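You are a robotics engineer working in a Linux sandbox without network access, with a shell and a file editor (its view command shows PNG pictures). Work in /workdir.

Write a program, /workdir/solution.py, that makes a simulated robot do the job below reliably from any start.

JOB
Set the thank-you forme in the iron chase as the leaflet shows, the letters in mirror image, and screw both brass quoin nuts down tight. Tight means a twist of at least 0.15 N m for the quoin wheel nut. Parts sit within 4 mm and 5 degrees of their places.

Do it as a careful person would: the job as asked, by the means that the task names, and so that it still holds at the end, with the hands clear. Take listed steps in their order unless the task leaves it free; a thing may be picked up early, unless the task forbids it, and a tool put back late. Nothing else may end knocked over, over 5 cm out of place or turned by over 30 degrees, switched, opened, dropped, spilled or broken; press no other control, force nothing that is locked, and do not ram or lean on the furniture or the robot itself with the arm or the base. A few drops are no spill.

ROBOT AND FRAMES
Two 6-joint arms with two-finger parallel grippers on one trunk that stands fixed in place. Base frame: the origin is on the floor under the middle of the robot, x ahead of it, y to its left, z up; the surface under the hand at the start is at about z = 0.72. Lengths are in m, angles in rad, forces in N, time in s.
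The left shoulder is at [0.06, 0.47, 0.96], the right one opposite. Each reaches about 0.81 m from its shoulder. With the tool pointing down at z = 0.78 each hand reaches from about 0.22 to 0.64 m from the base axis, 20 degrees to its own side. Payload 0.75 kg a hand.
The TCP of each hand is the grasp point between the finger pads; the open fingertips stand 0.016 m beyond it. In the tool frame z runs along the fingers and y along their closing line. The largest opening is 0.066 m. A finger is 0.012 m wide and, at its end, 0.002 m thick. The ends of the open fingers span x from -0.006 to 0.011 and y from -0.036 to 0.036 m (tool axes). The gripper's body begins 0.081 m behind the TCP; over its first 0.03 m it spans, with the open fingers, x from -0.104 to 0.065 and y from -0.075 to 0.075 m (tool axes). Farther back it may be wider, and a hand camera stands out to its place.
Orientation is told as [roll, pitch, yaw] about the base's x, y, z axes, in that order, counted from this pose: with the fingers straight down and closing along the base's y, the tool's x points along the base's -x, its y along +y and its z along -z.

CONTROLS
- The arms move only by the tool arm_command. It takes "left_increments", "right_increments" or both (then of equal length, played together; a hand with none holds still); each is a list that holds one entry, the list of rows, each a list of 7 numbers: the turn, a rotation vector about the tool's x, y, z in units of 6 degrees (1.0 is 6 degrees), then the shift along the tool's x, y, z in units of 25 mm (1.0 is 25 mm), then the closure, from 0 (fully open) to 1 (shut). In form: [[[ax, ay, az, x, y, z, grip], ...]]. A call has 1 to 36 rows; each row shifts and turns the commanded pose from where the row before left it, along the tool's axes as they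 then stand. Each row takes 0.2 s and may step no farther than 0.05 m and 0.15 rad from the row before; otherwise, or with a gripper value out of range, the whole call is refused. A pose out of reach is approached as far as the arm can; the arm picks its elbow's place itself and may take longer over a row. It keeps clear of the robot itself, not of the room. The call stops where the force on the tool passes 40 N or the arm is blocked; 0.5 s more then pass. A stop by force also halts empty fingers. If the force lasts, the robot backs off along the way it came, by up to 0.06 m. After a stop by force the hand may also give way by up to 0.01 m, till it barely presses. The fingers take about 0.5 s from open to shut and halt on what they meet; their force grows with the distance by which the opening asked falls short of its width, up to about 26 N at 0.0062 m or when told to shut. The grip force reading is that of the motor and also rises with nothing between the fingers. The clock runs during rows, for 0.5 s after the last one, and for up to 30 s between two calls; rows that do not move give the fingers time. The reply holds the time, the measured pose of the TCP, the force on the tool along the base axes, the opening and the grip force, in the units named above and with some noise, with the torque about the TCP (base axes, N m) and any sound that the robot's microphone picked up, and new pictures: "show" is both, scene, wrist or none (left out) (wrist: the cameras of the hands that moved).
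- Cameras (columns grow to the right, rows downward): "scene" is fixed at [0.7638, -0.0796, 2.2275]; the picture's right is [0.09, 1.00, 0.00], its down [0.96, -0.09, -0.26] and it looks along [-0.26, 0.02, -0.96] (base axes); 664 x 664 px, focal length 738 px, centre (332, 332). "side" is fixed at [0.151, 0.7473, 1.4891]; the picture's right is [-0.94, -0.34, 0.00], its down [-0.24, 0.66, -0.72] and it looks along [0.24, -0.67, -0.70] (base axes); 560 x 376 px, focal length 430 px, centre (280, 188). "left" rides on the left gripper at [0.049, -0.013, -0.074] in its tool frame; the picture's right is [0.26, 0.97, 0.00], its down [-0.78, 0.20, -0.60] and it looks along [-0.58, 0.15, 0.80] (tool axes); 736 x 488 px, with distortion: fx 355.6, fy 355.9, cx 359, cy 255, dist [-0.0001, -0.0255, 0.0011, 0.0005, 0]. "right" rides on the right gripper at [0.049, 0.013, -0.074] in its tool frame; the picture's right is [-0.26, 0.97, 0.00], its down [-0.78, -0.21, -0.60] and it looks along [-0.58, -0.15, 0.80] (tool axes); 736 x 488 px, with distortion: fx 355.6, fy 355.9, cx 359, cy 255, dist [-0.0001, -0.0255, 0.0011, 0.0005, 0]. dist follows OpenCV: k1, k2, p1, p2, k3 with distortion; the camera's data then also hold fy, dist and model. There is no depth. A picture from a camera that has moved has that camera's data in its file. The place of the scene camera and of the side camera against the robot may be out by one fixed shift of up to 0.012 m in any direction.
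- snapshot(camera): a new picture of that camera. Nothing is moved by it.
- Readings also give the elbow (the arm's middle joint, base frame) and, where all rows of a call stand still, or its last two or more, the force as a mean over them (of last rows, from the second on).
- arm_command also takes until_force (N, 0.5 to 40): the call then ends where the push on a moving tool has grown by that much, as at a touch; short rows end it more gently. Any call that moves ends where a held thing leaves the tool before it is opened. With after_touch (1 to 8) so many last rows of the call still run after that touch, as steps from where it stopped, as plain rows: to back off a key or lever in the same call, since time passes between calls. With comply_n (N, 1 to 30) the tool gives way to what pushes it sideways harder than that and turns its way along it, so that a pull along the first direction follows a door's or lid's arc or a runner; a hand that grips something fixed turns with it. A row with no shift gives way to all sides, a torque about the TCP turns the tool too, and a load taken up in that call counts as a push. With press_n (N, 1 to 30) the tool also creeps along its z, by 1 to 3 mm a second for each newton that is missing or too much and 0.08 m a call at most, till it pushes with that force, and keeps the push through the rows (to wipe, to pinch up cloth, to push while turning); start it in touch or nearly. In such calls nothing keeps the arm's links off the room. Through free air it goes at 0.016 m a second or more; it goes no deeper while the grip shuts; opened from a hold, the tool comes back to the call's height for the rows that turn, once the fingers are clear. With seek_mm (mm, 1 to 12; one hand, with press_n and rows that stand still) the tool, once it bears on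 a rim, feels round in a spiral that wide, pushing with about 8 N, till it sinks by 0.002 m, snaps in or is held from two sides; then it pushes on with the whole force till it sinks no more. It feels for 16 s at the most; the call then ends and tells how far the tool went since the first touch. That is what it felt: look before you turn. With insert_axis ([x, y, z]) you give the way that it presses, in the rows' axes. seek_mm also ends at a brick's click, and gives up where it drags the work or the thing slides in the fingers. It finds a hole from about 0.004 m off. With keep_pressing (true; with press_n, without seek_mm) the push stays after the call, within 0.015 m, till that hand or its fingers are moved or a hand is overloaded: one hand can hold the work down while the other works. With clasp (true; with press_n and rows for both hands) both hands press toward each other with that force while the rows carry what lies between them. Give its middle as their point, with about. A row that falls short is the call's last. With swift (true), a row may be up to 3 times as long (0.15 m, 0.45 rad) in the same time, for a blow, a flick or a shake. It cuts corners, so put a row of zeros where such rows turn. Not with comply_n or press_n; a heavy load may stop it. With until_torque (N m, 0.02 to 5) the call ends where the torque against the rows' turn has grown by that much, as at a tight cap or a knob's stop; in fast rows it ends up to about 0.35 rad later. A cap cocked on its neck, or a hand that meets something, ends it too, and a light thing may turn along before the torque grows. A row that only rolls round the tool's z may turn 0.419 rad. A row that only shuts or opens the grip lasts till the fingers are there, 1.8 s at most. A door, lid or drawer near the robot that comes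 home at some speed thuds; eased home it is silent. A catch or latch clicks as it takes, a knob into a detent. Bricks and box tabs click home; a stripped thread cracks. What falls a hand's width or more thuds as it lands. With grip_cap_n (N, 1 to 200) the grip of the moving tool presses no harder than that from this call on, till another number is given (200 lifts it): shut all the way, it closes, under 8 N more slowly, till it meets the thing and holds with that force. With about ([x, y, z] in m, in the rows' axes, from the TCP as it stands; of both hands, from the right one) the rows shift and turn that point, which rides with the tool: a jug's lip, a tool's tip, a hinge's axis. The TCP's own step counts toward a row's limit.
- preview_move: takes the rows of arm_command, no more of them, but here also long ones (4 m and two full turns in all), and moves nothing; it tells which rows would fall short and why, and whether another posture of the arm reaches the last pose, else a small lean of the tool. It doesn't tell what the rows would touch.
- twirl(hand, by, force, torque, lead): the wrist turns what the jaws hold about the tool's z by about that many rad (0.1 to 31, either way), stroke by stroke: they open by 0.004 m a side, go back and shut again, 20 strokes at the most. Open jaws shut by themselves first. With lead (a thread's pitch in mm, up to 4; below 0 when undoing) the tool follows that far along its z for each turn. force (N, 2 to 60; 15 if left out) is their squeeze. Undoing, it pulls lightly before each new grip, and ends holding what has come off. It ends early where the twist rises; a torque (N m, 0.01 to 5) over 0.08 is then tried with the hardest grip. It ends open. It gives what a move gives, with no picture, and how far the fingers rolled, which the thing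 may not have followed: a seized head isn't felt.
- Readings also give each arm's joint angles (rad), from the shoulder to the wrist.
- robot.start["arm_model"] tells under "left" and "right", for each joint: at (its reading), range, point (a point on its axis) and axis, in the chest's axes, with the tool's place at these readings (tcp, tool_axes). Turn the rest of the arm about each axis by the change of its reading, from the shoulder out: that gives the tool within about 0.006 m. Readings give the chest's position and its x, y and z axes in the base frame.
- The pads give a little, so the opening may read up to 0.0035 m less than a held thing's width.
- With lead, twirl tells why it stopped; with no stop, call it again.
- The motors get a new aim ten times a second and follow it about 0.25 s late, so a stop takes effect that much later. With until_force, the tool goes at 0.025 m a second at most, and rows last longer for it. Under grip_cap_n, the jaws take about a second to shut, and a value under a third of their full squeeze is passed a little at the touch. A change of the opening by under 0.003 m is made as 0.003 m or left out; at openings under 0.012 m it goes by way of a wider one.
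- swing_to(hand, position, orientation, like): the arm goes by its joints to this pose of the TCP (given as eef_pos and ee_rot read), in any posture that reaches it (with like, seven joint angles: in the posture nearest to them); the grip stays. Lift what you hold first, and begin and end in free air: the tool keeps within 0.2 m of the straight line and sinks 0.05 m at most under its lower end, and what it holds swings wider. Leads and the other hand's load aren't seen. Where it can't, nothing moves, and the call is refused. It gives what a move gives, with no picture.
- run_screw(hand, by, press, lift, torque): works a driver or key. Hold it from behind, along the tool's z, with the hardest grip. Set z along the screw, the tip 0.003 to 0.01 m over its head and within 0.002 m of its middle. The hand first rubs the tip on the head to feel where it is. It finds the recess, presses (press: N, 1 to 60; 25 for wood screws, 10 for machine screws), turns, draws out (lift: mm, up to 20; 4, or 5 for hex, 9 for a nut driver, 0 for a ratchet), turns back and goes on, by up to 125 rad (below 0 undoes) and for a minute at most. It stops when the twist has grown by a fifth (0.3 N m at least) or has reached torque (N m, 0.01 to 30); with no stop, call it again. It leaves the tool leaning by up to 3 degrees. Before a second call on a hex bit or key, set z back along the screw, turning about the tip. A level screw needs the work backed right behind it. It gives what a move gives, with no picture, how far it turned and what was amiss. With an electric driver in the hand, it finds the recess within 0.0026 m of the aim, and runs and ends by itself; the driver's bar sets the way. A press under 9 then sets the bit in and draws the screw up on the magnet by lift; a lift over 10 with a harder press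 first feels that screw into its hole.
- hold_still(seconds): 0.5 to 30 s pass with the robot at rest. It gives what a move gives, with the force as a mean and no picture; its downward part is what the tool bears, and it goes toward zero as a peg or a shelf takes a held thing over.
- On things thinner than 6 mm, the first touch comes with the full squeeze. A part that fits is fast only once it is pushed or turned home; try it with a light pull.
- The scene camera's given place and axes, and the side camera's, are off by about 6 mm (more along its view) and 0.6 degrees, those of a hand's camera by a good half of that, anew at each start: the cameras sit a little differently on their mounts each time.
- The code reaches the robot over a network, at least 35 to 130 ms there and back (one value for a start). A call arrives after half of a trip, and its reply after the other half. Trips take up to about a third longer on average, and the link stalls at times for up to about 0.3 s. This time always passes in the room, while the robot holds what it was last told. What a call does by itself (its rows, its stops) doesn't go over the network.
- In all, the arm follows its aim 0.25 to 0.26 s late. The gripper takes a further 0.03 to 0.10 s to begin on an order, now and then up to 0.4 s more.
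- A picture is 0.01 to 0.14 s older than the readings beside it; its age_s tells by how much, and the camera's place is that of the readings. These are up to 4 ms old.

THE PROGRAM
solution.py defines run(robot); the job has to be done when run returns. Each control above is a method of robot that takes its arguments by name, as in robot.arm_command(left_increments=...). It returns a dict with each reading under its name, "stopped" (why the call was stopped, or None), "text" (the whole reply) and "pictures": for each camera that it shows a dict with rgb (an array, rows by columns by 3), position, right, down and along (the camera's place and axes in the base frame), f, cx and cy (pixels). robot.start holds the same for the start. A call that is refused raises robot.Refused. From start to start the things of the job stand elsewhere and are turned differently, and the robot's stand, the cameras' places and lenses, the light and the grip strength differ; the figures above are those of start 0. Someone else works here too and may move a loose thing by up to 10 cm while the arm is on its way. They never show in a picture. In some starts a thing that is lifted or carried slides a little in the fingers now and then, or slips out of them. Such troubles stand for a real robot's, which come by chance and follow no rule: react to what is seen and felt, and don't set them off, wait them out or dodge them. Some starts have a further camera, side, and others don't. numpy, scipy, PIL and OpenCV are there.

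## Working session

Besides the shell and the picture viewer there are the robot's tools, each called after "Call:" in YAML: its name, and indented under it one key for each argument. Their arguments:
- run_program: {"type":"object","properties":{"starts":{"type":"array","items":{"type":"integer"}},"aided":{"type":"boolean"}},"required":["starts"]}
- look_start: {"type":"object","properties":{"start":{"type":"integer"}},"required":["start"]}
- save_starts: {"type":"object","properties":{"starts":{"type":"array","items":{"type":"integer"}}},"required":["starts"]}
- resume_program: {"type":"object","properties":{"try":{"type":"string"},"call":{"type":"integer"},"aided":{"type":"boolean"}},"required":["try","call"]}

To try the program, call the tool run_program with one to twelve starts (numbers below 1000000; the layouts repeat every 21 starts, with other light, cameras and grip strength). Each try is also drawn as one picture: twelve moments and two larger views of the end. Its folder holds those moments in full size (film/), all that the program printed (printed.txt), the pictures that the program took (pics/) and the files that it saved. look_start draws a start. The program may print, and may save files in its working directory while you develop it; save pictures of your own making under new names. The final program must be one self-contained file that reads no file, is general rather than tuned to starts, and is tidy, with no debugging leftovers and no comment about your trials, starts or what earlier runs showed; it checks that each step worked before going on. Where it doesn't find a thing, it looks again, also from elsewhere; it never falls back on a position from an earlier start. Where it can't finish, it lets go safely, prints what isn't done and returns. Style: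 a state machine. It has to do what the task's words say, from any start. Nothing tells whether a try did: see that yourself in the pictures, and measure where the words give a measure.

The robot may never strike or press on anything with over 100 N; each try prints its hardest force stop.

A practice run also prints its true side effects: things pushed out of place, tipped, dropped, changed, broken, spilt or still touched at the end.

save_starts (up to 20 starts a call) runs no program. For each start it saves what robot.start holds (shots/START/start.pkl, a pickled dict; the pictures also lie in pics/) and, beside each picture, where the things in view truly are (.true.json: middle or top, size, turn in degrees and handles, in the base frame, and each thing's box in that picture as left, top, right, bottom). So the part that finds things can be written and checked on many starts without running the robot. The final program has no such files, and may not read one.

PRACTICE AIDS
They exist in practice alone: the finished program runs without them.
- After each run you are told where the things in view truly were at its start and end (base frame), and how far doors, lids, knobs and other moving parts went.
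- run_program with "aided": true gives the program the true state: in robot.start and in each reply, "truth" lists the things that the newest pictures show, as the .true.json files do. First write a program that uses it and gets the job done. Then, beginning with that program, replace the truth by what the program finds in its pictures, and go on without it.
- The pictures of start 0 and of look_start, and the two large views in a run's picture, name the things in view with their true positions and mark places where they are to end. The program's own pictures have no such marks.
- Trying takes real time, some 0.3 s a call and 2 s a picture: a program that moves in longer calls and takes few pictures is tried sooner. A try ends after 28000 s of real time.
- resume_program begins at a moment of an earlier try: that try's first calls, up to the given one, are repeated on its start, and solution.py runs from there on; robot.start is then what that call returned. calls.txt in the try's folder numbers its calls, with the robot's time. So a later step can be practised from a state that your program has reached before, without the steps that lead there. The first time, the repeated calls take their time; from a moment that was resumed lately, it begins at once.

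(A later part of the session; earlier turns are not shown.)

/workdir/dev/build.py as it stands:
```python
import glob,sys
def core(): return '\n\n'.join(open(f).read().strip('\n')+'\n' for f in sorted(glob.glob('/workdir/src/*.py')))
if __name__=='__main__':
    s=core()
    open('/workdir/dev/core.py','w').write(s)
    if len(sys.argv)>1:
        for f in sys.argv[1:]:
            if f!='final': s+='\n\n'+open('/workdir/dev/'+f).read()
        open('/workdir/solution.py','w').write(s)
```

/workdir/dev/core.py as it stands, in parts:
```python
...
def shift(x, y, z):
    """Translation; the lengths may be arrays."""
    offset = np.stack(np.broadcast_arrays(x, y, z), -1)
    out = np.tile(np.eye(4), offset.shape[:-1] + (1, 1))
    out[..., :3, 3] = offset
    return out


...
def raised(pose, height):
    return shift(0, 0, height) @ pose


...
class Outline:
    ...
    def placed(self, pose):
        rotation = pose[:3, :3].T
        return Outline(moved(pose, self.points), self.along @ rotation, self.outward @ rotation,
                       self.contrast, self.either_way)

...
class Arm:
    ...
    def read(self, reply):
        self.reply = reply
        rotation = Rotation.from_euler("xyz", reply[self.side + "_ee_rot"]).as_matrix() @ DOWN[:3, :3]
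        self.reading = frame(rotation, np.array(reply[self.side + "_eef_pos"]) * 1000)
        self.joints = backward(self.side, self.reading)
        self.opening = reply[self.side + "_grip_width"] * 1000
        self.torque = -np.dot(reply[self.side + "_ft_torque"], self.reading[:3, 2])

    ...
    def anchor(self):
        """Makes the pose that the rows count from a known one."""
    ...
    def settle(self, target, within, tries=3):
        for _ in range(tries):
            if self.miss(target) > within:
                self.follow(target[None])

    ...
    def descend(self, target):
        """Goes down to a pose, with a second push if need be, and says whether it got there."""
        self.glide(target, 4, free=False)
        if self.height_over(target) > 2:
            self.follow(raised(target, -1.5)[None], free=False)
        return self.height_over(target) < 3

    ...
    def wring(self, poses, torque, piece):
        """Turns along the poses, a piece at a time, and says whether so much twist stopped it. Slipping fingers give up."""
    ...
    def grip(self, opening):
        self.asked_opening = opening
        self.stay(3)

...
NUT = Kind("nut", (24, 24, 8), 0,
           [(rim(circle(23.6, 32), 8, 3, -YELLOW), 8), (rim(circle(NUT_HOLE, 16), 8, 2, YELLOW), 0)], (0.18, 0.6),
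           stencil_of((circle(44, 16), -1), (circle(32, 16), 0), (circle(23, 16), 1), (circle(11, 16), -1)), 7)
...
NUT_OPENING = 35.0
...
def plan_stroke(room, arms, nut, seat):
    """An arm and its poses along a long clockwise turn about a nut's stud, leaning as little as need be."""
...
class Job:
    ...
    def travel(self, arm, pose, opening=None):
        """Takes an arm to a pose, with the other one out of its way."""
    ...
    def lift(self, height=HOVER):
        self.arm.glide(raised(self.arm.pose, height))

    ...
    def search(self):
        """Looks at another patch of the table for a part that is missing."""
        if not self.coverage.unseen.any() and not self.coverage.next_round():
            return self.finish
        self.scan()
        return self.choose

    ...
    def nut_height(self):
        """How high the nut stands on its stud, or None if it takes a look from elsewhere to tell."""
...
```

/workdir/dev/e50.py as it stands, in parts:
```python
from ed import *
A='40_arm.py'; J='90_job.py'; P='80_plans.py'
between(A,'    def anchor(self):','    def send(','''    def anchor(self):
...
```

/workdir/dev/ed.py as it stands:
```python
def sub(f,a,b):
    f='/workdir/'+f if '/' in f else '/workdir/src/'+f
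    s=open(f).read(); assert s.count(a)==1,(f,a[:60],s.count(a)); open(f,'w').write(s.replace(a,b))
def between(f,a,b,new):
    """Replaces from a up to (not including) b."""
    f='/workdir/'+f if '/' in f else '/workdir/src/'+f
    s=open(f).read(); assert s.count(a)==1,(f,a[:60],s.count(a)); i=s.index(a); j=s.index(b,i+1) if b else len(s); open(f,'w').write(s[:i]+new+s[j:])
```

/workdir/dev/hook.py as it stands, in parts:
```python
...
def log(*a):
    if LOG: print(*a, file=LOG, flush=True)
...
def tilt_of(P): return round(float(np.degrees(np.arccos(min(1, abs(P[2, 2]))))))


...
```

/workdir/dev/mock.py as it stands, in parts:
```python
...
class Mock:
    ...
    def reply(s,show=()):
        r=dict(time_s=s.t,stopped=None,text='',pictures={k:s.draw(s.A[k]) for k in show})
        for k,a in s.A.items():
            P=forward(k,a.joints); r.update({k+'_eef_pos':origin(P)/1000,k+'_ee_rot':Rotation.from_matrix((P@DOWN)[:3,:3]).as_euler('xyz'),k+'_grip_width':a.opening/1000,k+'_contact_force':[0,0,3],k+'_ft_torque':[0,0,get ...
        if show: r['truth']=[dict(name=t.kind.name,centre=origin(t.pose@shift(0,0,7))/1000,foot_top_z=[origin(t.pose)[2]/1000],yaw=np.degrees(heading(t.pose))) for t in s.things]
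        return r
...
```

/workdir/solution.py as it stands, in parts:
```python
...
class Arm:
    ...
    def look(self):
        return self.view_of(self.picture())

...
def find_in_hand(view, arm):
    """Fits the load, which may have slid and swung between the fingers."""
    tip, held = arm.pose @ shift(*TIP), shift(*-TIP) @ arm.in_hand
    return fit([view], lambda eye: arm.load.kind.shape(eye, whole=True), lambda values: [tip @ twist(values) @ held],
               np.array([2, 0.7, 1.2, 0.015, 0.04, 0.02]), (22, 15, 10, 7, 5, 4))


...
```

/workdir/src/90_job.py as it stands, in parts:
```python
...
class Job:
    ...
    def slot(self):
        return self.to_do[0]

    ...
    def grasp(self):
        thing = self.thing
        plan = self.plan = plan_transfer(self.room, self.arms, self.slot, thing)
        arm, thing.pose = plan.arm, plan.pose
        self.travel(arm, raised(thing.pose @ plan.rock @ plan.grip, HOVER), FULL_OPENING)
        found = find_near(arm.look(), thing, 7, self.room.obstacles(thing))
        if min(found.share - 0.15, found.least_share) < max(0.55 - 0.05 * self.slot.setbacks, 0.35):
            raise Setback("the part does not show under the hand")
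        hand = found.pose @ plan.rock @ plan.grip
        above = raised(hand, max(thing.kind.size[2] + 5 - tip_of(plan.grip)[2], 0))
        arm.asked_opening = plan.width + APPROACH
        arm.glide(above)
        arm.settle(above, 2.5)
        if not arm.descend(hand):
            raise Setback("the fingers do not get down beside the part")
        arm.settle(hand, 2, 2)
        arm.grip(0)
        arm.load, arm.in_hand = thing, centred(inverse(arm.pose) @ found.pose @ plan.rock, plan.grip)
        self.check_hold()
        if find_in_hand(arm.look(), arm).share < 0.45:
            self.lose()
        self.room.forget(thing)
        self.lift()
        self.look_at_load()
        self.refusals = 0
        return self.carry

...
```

```bash
cd /workdir/dev; cat > opt.py <<'E'
SHORT = {0.3479: 0, 0.2817: 1, 0.356: 12, 0.4122: 19}
def is_short(job): return job.robot.start['left_eef_pos'][0] in SHORT
def choose_slots(job): return job.to_do[15:] if is_short(job) else job.to_do
MOST_SETBACKS = 6

def after(job):
    if not is_short(job): return
    job.to_do = [s for s in job.room.placed if s.kind is NUT]
    while job.to_do:
        nut = job.thing = job.room.placed[job.slot]; seat = job.goal
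        arm, hands = plan_stroke(job.room, job.arms, nut, seat); hands = hands[len(hands) // 2 - 2:][:4]
        def take(hand):
            job.travel(arm, raised(hand, 9), NUT_OPENING); h = job.nut_height()
            arm.descend(hand); arm.settle(hand, 2.5); return h
        for way, thr in [(1, 0.1), (1, 0.2), (1, 0.25), (1, 0.3), (1, 0.35), (1, 0.45), (0, 0.3), (-1, 0.1), (-1, 0.15), (-1, 0.2), (-1, 0.3)]:
            try:
                if way:
                    h = take(hands[::way][0]); arm.grip(0); t0 = arm.torque
                    r = arm.wring(hands[::way], thr, 3)
                    log('EXP way', way, 'thr', thr, r, 'tq %.2f -> %.2f' % (t0, arm.torque), 'grip', arm.reply[arm.side + '_gripper_force'], 'h', h, 'tilt', tilt_of(hands[0]))
                elif tilt_of(hands[0]) < 4:
                    take(hands[0] @ shift(2.5, 0, 0))
                    rep = job.robot.twirl(hand=arm.side, by=0.5, force=40, torque=thr, lead=1.25); arm.read(rep); arm.aim = arm.reading
                    log('EXP twirl', thr, [l for l in rep['text'].split('\n') if not l.startswith(('left_', 'right_', 'truth', 'chest', 'time'))])
            except (Setback, job.robot.Refused) as e: log('EXP way', way, thr, 'setback', e)
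            arm.grip(NUT_OPENING); arm.anchor()
        job.lift(); job.to_do.pop(0)
E
python build.py hook.py opt.py; python build.py; timeout 300 python mock.py 3 2>&1 | tail -5; cat mock.py | head -80
```

```text
grasp: the quoin is not where it was
grasp: the quoin is not where it was
grasp: the quoin is not where it was
to do 3
sim time 1500 [('nar', np.float64(0.3)), ('wid', np.float64(0.1)), ('K', np.float64(0.2)), ('N', np.float64(0.2)), ('A', np.float64(0.3)), ('H', np.float64(0.4)), ('T', np.float64(0.1)), ('reg', np.float64(0.4)), ('hea', np.float64(0.3)), ('U', np.float64(0.4)), ('O', np.float64(0.2)), ('Y', np.float64(0.2)), ('hea', np.float64(0.1)), ('wid', np.float64(0.1)), ('nar', np.float64(0.2)), ('quo', np.float64(0.0)), ('quo', np.float64(126.2)), ('nut', np.float64(321.1)), ('nut', np.float64(244.2))]
"""Crude stand-in for the robot: catches exceptions and logic slips only."""
import sys,os,json,glob,pickle
sys.path.insert(0,'/workdir/dev')
from fake import *
from common import load
COL={'wide furniture':(190,165,125),'narrow furniture':(92,70,61),'reglet':(170,70,66),'quoin':(170,170,172),'nut':(175,145,75)}
class Mock:
    class Refused(Exception): pass
    def __init__(s,i,seed=0,slip=0):
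        s.st=load(i); s.rs=np.random.default_rng(seed); v=View(s.st['pictures']['scene']); s.slip=slip
        s.room=Room(); s.room.chase=find_chase(v)[0]@level(4,-3,0,.01); s.leaf=find_leaflet(v)[0]; s.room.leaflet=leaflet_box(s.leaf)
        T=json.load(open(glob.glob(f'/workdir/shots/{i}/pics/*scene.true.json')[0])); T=T if isinstance(T,list) else [x for x in T.values() if isinstance(x,list)][0]
        s.things=s.room.loose=true_things(T)
        need=[x.kind for x in forme()]+[BLOCKS['E'],BLOCKS['L']]
        for t in s.things: need.remove(t.kind)
        for k in need:
            while True:
                t=Thing(k,level(s.rs.uniform(260,620),s.rs.uniform(-600,600),TABLE,s.rs.uniform(-3,3)))
                if clearance(t.box.surface(8)[None],s.room.obstacles()+[s.room.bed()])[0]>25: s.things.append(t); break
        h=Holder(); h.start=s.st; s.A={k:Arm(h,k) for k in SHOULDERS}; s.t=0
        for a in s.A.values(): a.errors[:6]=s.rs.normal(size=6)*[.01,.004,.004,.03,.03,.03]; a.held=None; a.cmd=a.reading; a.noise=0
        s.start=s.reply(list(SHOULDERS))
    def draw(s,a):
        p=dict(s.st['pictures'][a.side]); v=View(p,a.pose@a.mount); K=2; im=np.full((488*K,736*K,3),128,np.uint8)
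        def poly(P,c):
            P=np.concatenate([np.linspace(x,y,6)[:-1] for x,y in zip(P,np.roll(P,-1,0))])
            if ((P-v.eye)@v.pose[:3,2]).min()>15: cv2.fillPoly(im,[np.round(((v.project(P)+.5)*K-.5)*4).astype(np.int32)],c,shift=2)
        def prism(T,C,z0,z1,c):
            lo,hi=(moved(T,np.c_[C,np.full(len(C),z)]) for z in (z0,z1))
            for i in range(len(C)): poly(np.array([lo[i-1],lo[i],hi[i],hi[i-1]]),tuple(int(x*.75) for x in c))
            poly(hi,c)
        prism(s.room.bed().pose,rectangle(*PLATE),0,6,(150,150,150)); items=[]
        for w in s.room.walls(): items.append((w,lambda w=w:prism(w.pose,rectangle(*w.size[:2]),0,14,(55,55,58))))
        for w in s.room.studs(): items.append((Box(raised(w.pose,14),(8,8,8)),lambda w=w:prism(w.pose,circle(8,10),14,22,(200,200,200))))
        def part(t):
            k=t.kind; flat=lambda C,z,c:poly(moved(t.pose,np.c_[C,np.full(len(C),z)]),c)
            if k.name in BLOCKS:
                prism(t.pose,rectangle(*k.size[:2]),0,20,(170,132,86)); f,*hs=(np.array(q,float)[::-1,::-1]*[1,-1] for q in GLYPHS[k.name][1:])
                prism(t.pose,f,20,23,(110,30,35) if k.name=='heart' else (45,40,38)); [flat(h,23,(170,132,86)) for h in hs]
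            else:
                prism(t.pose,circle(24,20) if k is NUT else rectangle(*k.size[:2]),0,k.size[2],COL[k.name])
                if k in (NUT,QUOIN): flat(circle(9,16),k.size[2],(40,40,40))
        items+=[(t.box,lambda t=t:part(t)) for t in s.things]
        for b,f in sorted(items,key=lambda x:(round(origin(x[0].pose)[2]+x[0].size[2])//4,-x[0].distance(v.eye[None])[0])): f()
        for h in finger_hulls(a.opening): cv2.fillConvexPoly(im,cv2.convexHull(np.round(v.project(moved(a.pose,h))*K).astype(np.int32)),(20,20,20))
        p['rgb']=np.clip(cv2.resize(im,(736,488),interpolation=cv2.INTER_AREA)+s.rs.normal(0,1,(488,736,1)),0,255).astype(np.uint8); return p
    def reply(s,show=()):
        r=dict(time_s=s.t,stopped=None,text='',pictures={k:s.draw(s.A[k]) for k in show})
        for k,a in s.A.items():
            P=forward(k,a.joints); r.update({k+'_eef_pos':origin(P)/1000,k+'_ee_rot':Rotation.from_matrix((P@DOWN)[:3,:3]).as_euler('xyz'),k+'_grip_width':a.opening/1000,k+'_contact_force':[0,0,3],k+'_ft_torque':[0,0,getattr(a,'tq',0)],k+'_joint angles':[0]*7})
        if show: r['truth']=[dict(name=t.kind.name,centre=origin(t.pose@shift(0,0,7))/1000,foot_top_z=[origin(t.pose)[2]/1000],yaw=np.degrees(heading(t.pose))) for t in s.things]
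        return r
    def snapshot(s,camera): return dict(pictures={'scene':s.st['pictures']['scene']})
    def drop(s,a):
        t=a.held; a.held=None; inside=(np.abs(moved(inverse(s.room.chase),origin(t.pose)[None])[0,:2])<110).all()
        t.pose=level(*origin(t.pose)[:2],(BED if inside else TABLE),heading(t.pose))
    def shove(s,t,d,depth=0):
        old=t.pose; t.pose=shift(*d,0)@t.pose; P=t.box.surface(3)+[0,0,1]; P=P[P[:,2]<origin(t.pose)[2]+5]
        ok=clearance(P[None],s.room.walls())[0]>-.1
        for o in s.things:
            if ok and o is not t and length(origin(o.pose-t.pose))<130 and o.box.distance(P).min()<-.3 and o.box.distance(P-[*d,0]).min()>o.box.distance(P).min()+.1: ok=depth<6 and s.shove(o,d,depth+1)
        if not ok:
            e=wrap(heading(old)-heading(s.room.chase),np.pi/2); t.pose=shift(*d*(abs(e)>.003)*.6,0)@old@turn(2,-np.clip(e,-.006,.006))
        return ok
    def row(s,a,g):
        q=backward(a.side,a.cmd); d=q-a.lead(q,0)-a.joints; fr=a.lead(q,1)-a.lead(q,0); step=np.sign(d)*np.maximum(np.abs(d)-fr,0)
        tip=tip_of(a.pose); a.joints=a.joints+step+(step!=0)*s.rs.normal(size=6)*.0008; move=tip_of(a.pose)-tip; want=66*(1-g)
        a.tq=0
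        if a.held and a.held.kind is NUT:
            t=a.held; loc=origin(inverse(s.room.chase)@a.pose@a.rel); st=min(STUDS,key=lambda x:length(loc[:2]-x))
            if not hasattr(t,'h') and length(loc[:2]-st)<2 and loc[2]<22.5: t.h=8.; t.st=st
            if hasattr(t,'h'):
                t.h=max(0,t.h-step[5]*1.25/6.28); t.pose=s.room.chase@shift(*t.st,14+t.h); a.tq=.4*(t.h==0)
                if want>a.opening+2.5: a.held=None; a.opening=want
                elif move[2]>1.5 and abs(step[5])<.02: a.joints=a.joints-step
                return
        if a.held:
            a.held.pose=a.pose@a.rel
            if want>a.opening+2.5 or (s.rs.random()<s.slip and length(move)>8): s.drop(a); a.opening=want
            return
```

```bash
cd /workdir/dev; tail -12 mock.py; ls -t ../tmp | head -5; L=$(ls -t $(find /workdir -name log.txt -mmin -20) | head -1); echo $L; grep -n -B8 -m1 'not where it was' $L | cut -c1-200
```

```text
            for row in rows:
                assert length(np.array(row[:3]))*ROW_TURN<.15 and length(np.array(row[3:6]))*25<50 and 0<=row[6]<=1
                a.cmd=a.cmd@twist(np.r_[np.array(row[3:6])*25,np.array(row[:3])*ROW_TURN]); s.row(a,row[6]); s.t+=.2
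        s.t+=.6; return s.reply(sides if show else ())
    def swing_to(s,hand,position,orientation,like=None):
        a=s.A[hand]; a.cmd=frame(Rotation.from_euler('xyz',orientation).as_matrix()@DOWN[:3,:3],np.array(position)*1000); s.row(a,1-a.opening/66 if not a.held else 1); return s.reply()
    def hold_still(s,seconds): return s.reply()
if __name__=='__main__':
    i=int(sys.argv[1]); d=f'/workdir/tmp/mock{i}'; os.makedirs(d,exist_ok=True); os.chdir(d)
    G={'__name__':'builtins'}; exec(compile(open('/workdir/solution.py').read(),'/workdir/solution.py','exec'),G)
    m=Mock(i,slip=float(sys.argv[2]) if len(sys.argv)>2 else 0); G['run'](m)
    print('sim time',round(m.t),[ (sl.kind.name[:3],round(min(length(origin(t.pose-m.room.chase@sl.pose)) for t in m.things if t.kind is sl.kind),1)) for sl in forme()])
src_v2
q.png
drift.png
mock19
mock3
/workdir/tmp/mock3/log.txt
761-   #774 spot quo:1.00
762-#774 t1336 cpu252 grasp quoin
763-   plan right tilt 38 tip [3.1 0.  9.6] w 26  staged 279.0 40.0 720.0 90.0d
764-   #777 near quoin sh 1.00 n 112 moved [-0.8 -0.1 -0.  -0.   0.   0. ] doubt [0.2 0.  0.1]  true-fit [ 1.1 -0.1] z0.0 -0.0d
765-     settle 0.2 -> 0.2 in 0
766-     #779 contact miss [-0.1  0.6  0. ] F [0 0 3] tq -0.00 op 38.0 q3 0.81
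767-     settle 0.6 -> 0.6 in 0
768-   #781 in hand sh 0.27 n 24 [-0.2  0.   0.8  0.1  0.4 -0.1] open 24.7  true-fit [ 0.5 -0.1] z0.5 -0.0d
769:!! #781 grasp: the quoin is not where it was
```

```bash
cd /workdir/dev; cat > t44.py <<'E'
import re,glob,sys,collections,numpy as np
d=collections.defaultdict(list)
for f in sorted(glob.glob('/workdir/runs/%s_start*/log.txt'%sys.argv[1])):
    kind=tilt=None
    for l in open(f):
        m=re.match(r'#\d+ t\d+ cpu\d+ (\w+) (\w*)',l)
        if m: state,kind=m.groups()
        m=re.search(r'plan \w+ tilt (\d+)',l)
        if m: tilt=int(m.group(1))
        m=re.search(r'in hand sh ([\d.]+) n (\d+)',l)
        if m and state=='grasp': d[kind if len(kind)>1 and kind!='heart' else 'block'].append((float(m.group(1)),int(m.group(2)),tilt))
for k,v in d.items(): print(k,len(v),'median',np.median([x[0] for x in v]),sorted(v)[:6])
E
python t44.py '01[0-6]'
```

```text
narrow 2 median 0.8500000000000001 [(0.8, 49, 13), (0.9, 57, 19)]
wide 2 median 0.99 [(0.98, 86, 19), (1.0, 54, 13)]
block 5 median 0.83 [(0.58, 53, 32), (0.72, 55, 25), (0.83, 63, 32), (0.86, 75, 13), (0.92, 70, 0)]
quoin 27 median 0.89 [(0.3, 30, 25), (0.61, 64, 25), (0.73, 78, 19), (0.75, 79, 13), (0.75, 79, 19), (0.79, 80, 32)]
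nut 14 median 1.0 [(0.59, 23, 19), (0.61, 25, 19), (0.76, 29, 0), (0.78, 28, 13), (1.0, 37, 0), (1.0, 37, 0)]
```

```bash
cd /workdir/dev; python - <<'E'
from ed import *
sub('90_job.py','if find_in_hand(arm.look(), arm).share < 0.45:','if find_in_hand(arm.look(), arm).share < 0.45 - 0.05 * self.slot.setbacks:')
E
python build.py; python build.py hook.py opt.py; python -c "import ast;ast.parse(open('/workdir/solution.py').read())"
```

```text
(no output)
```

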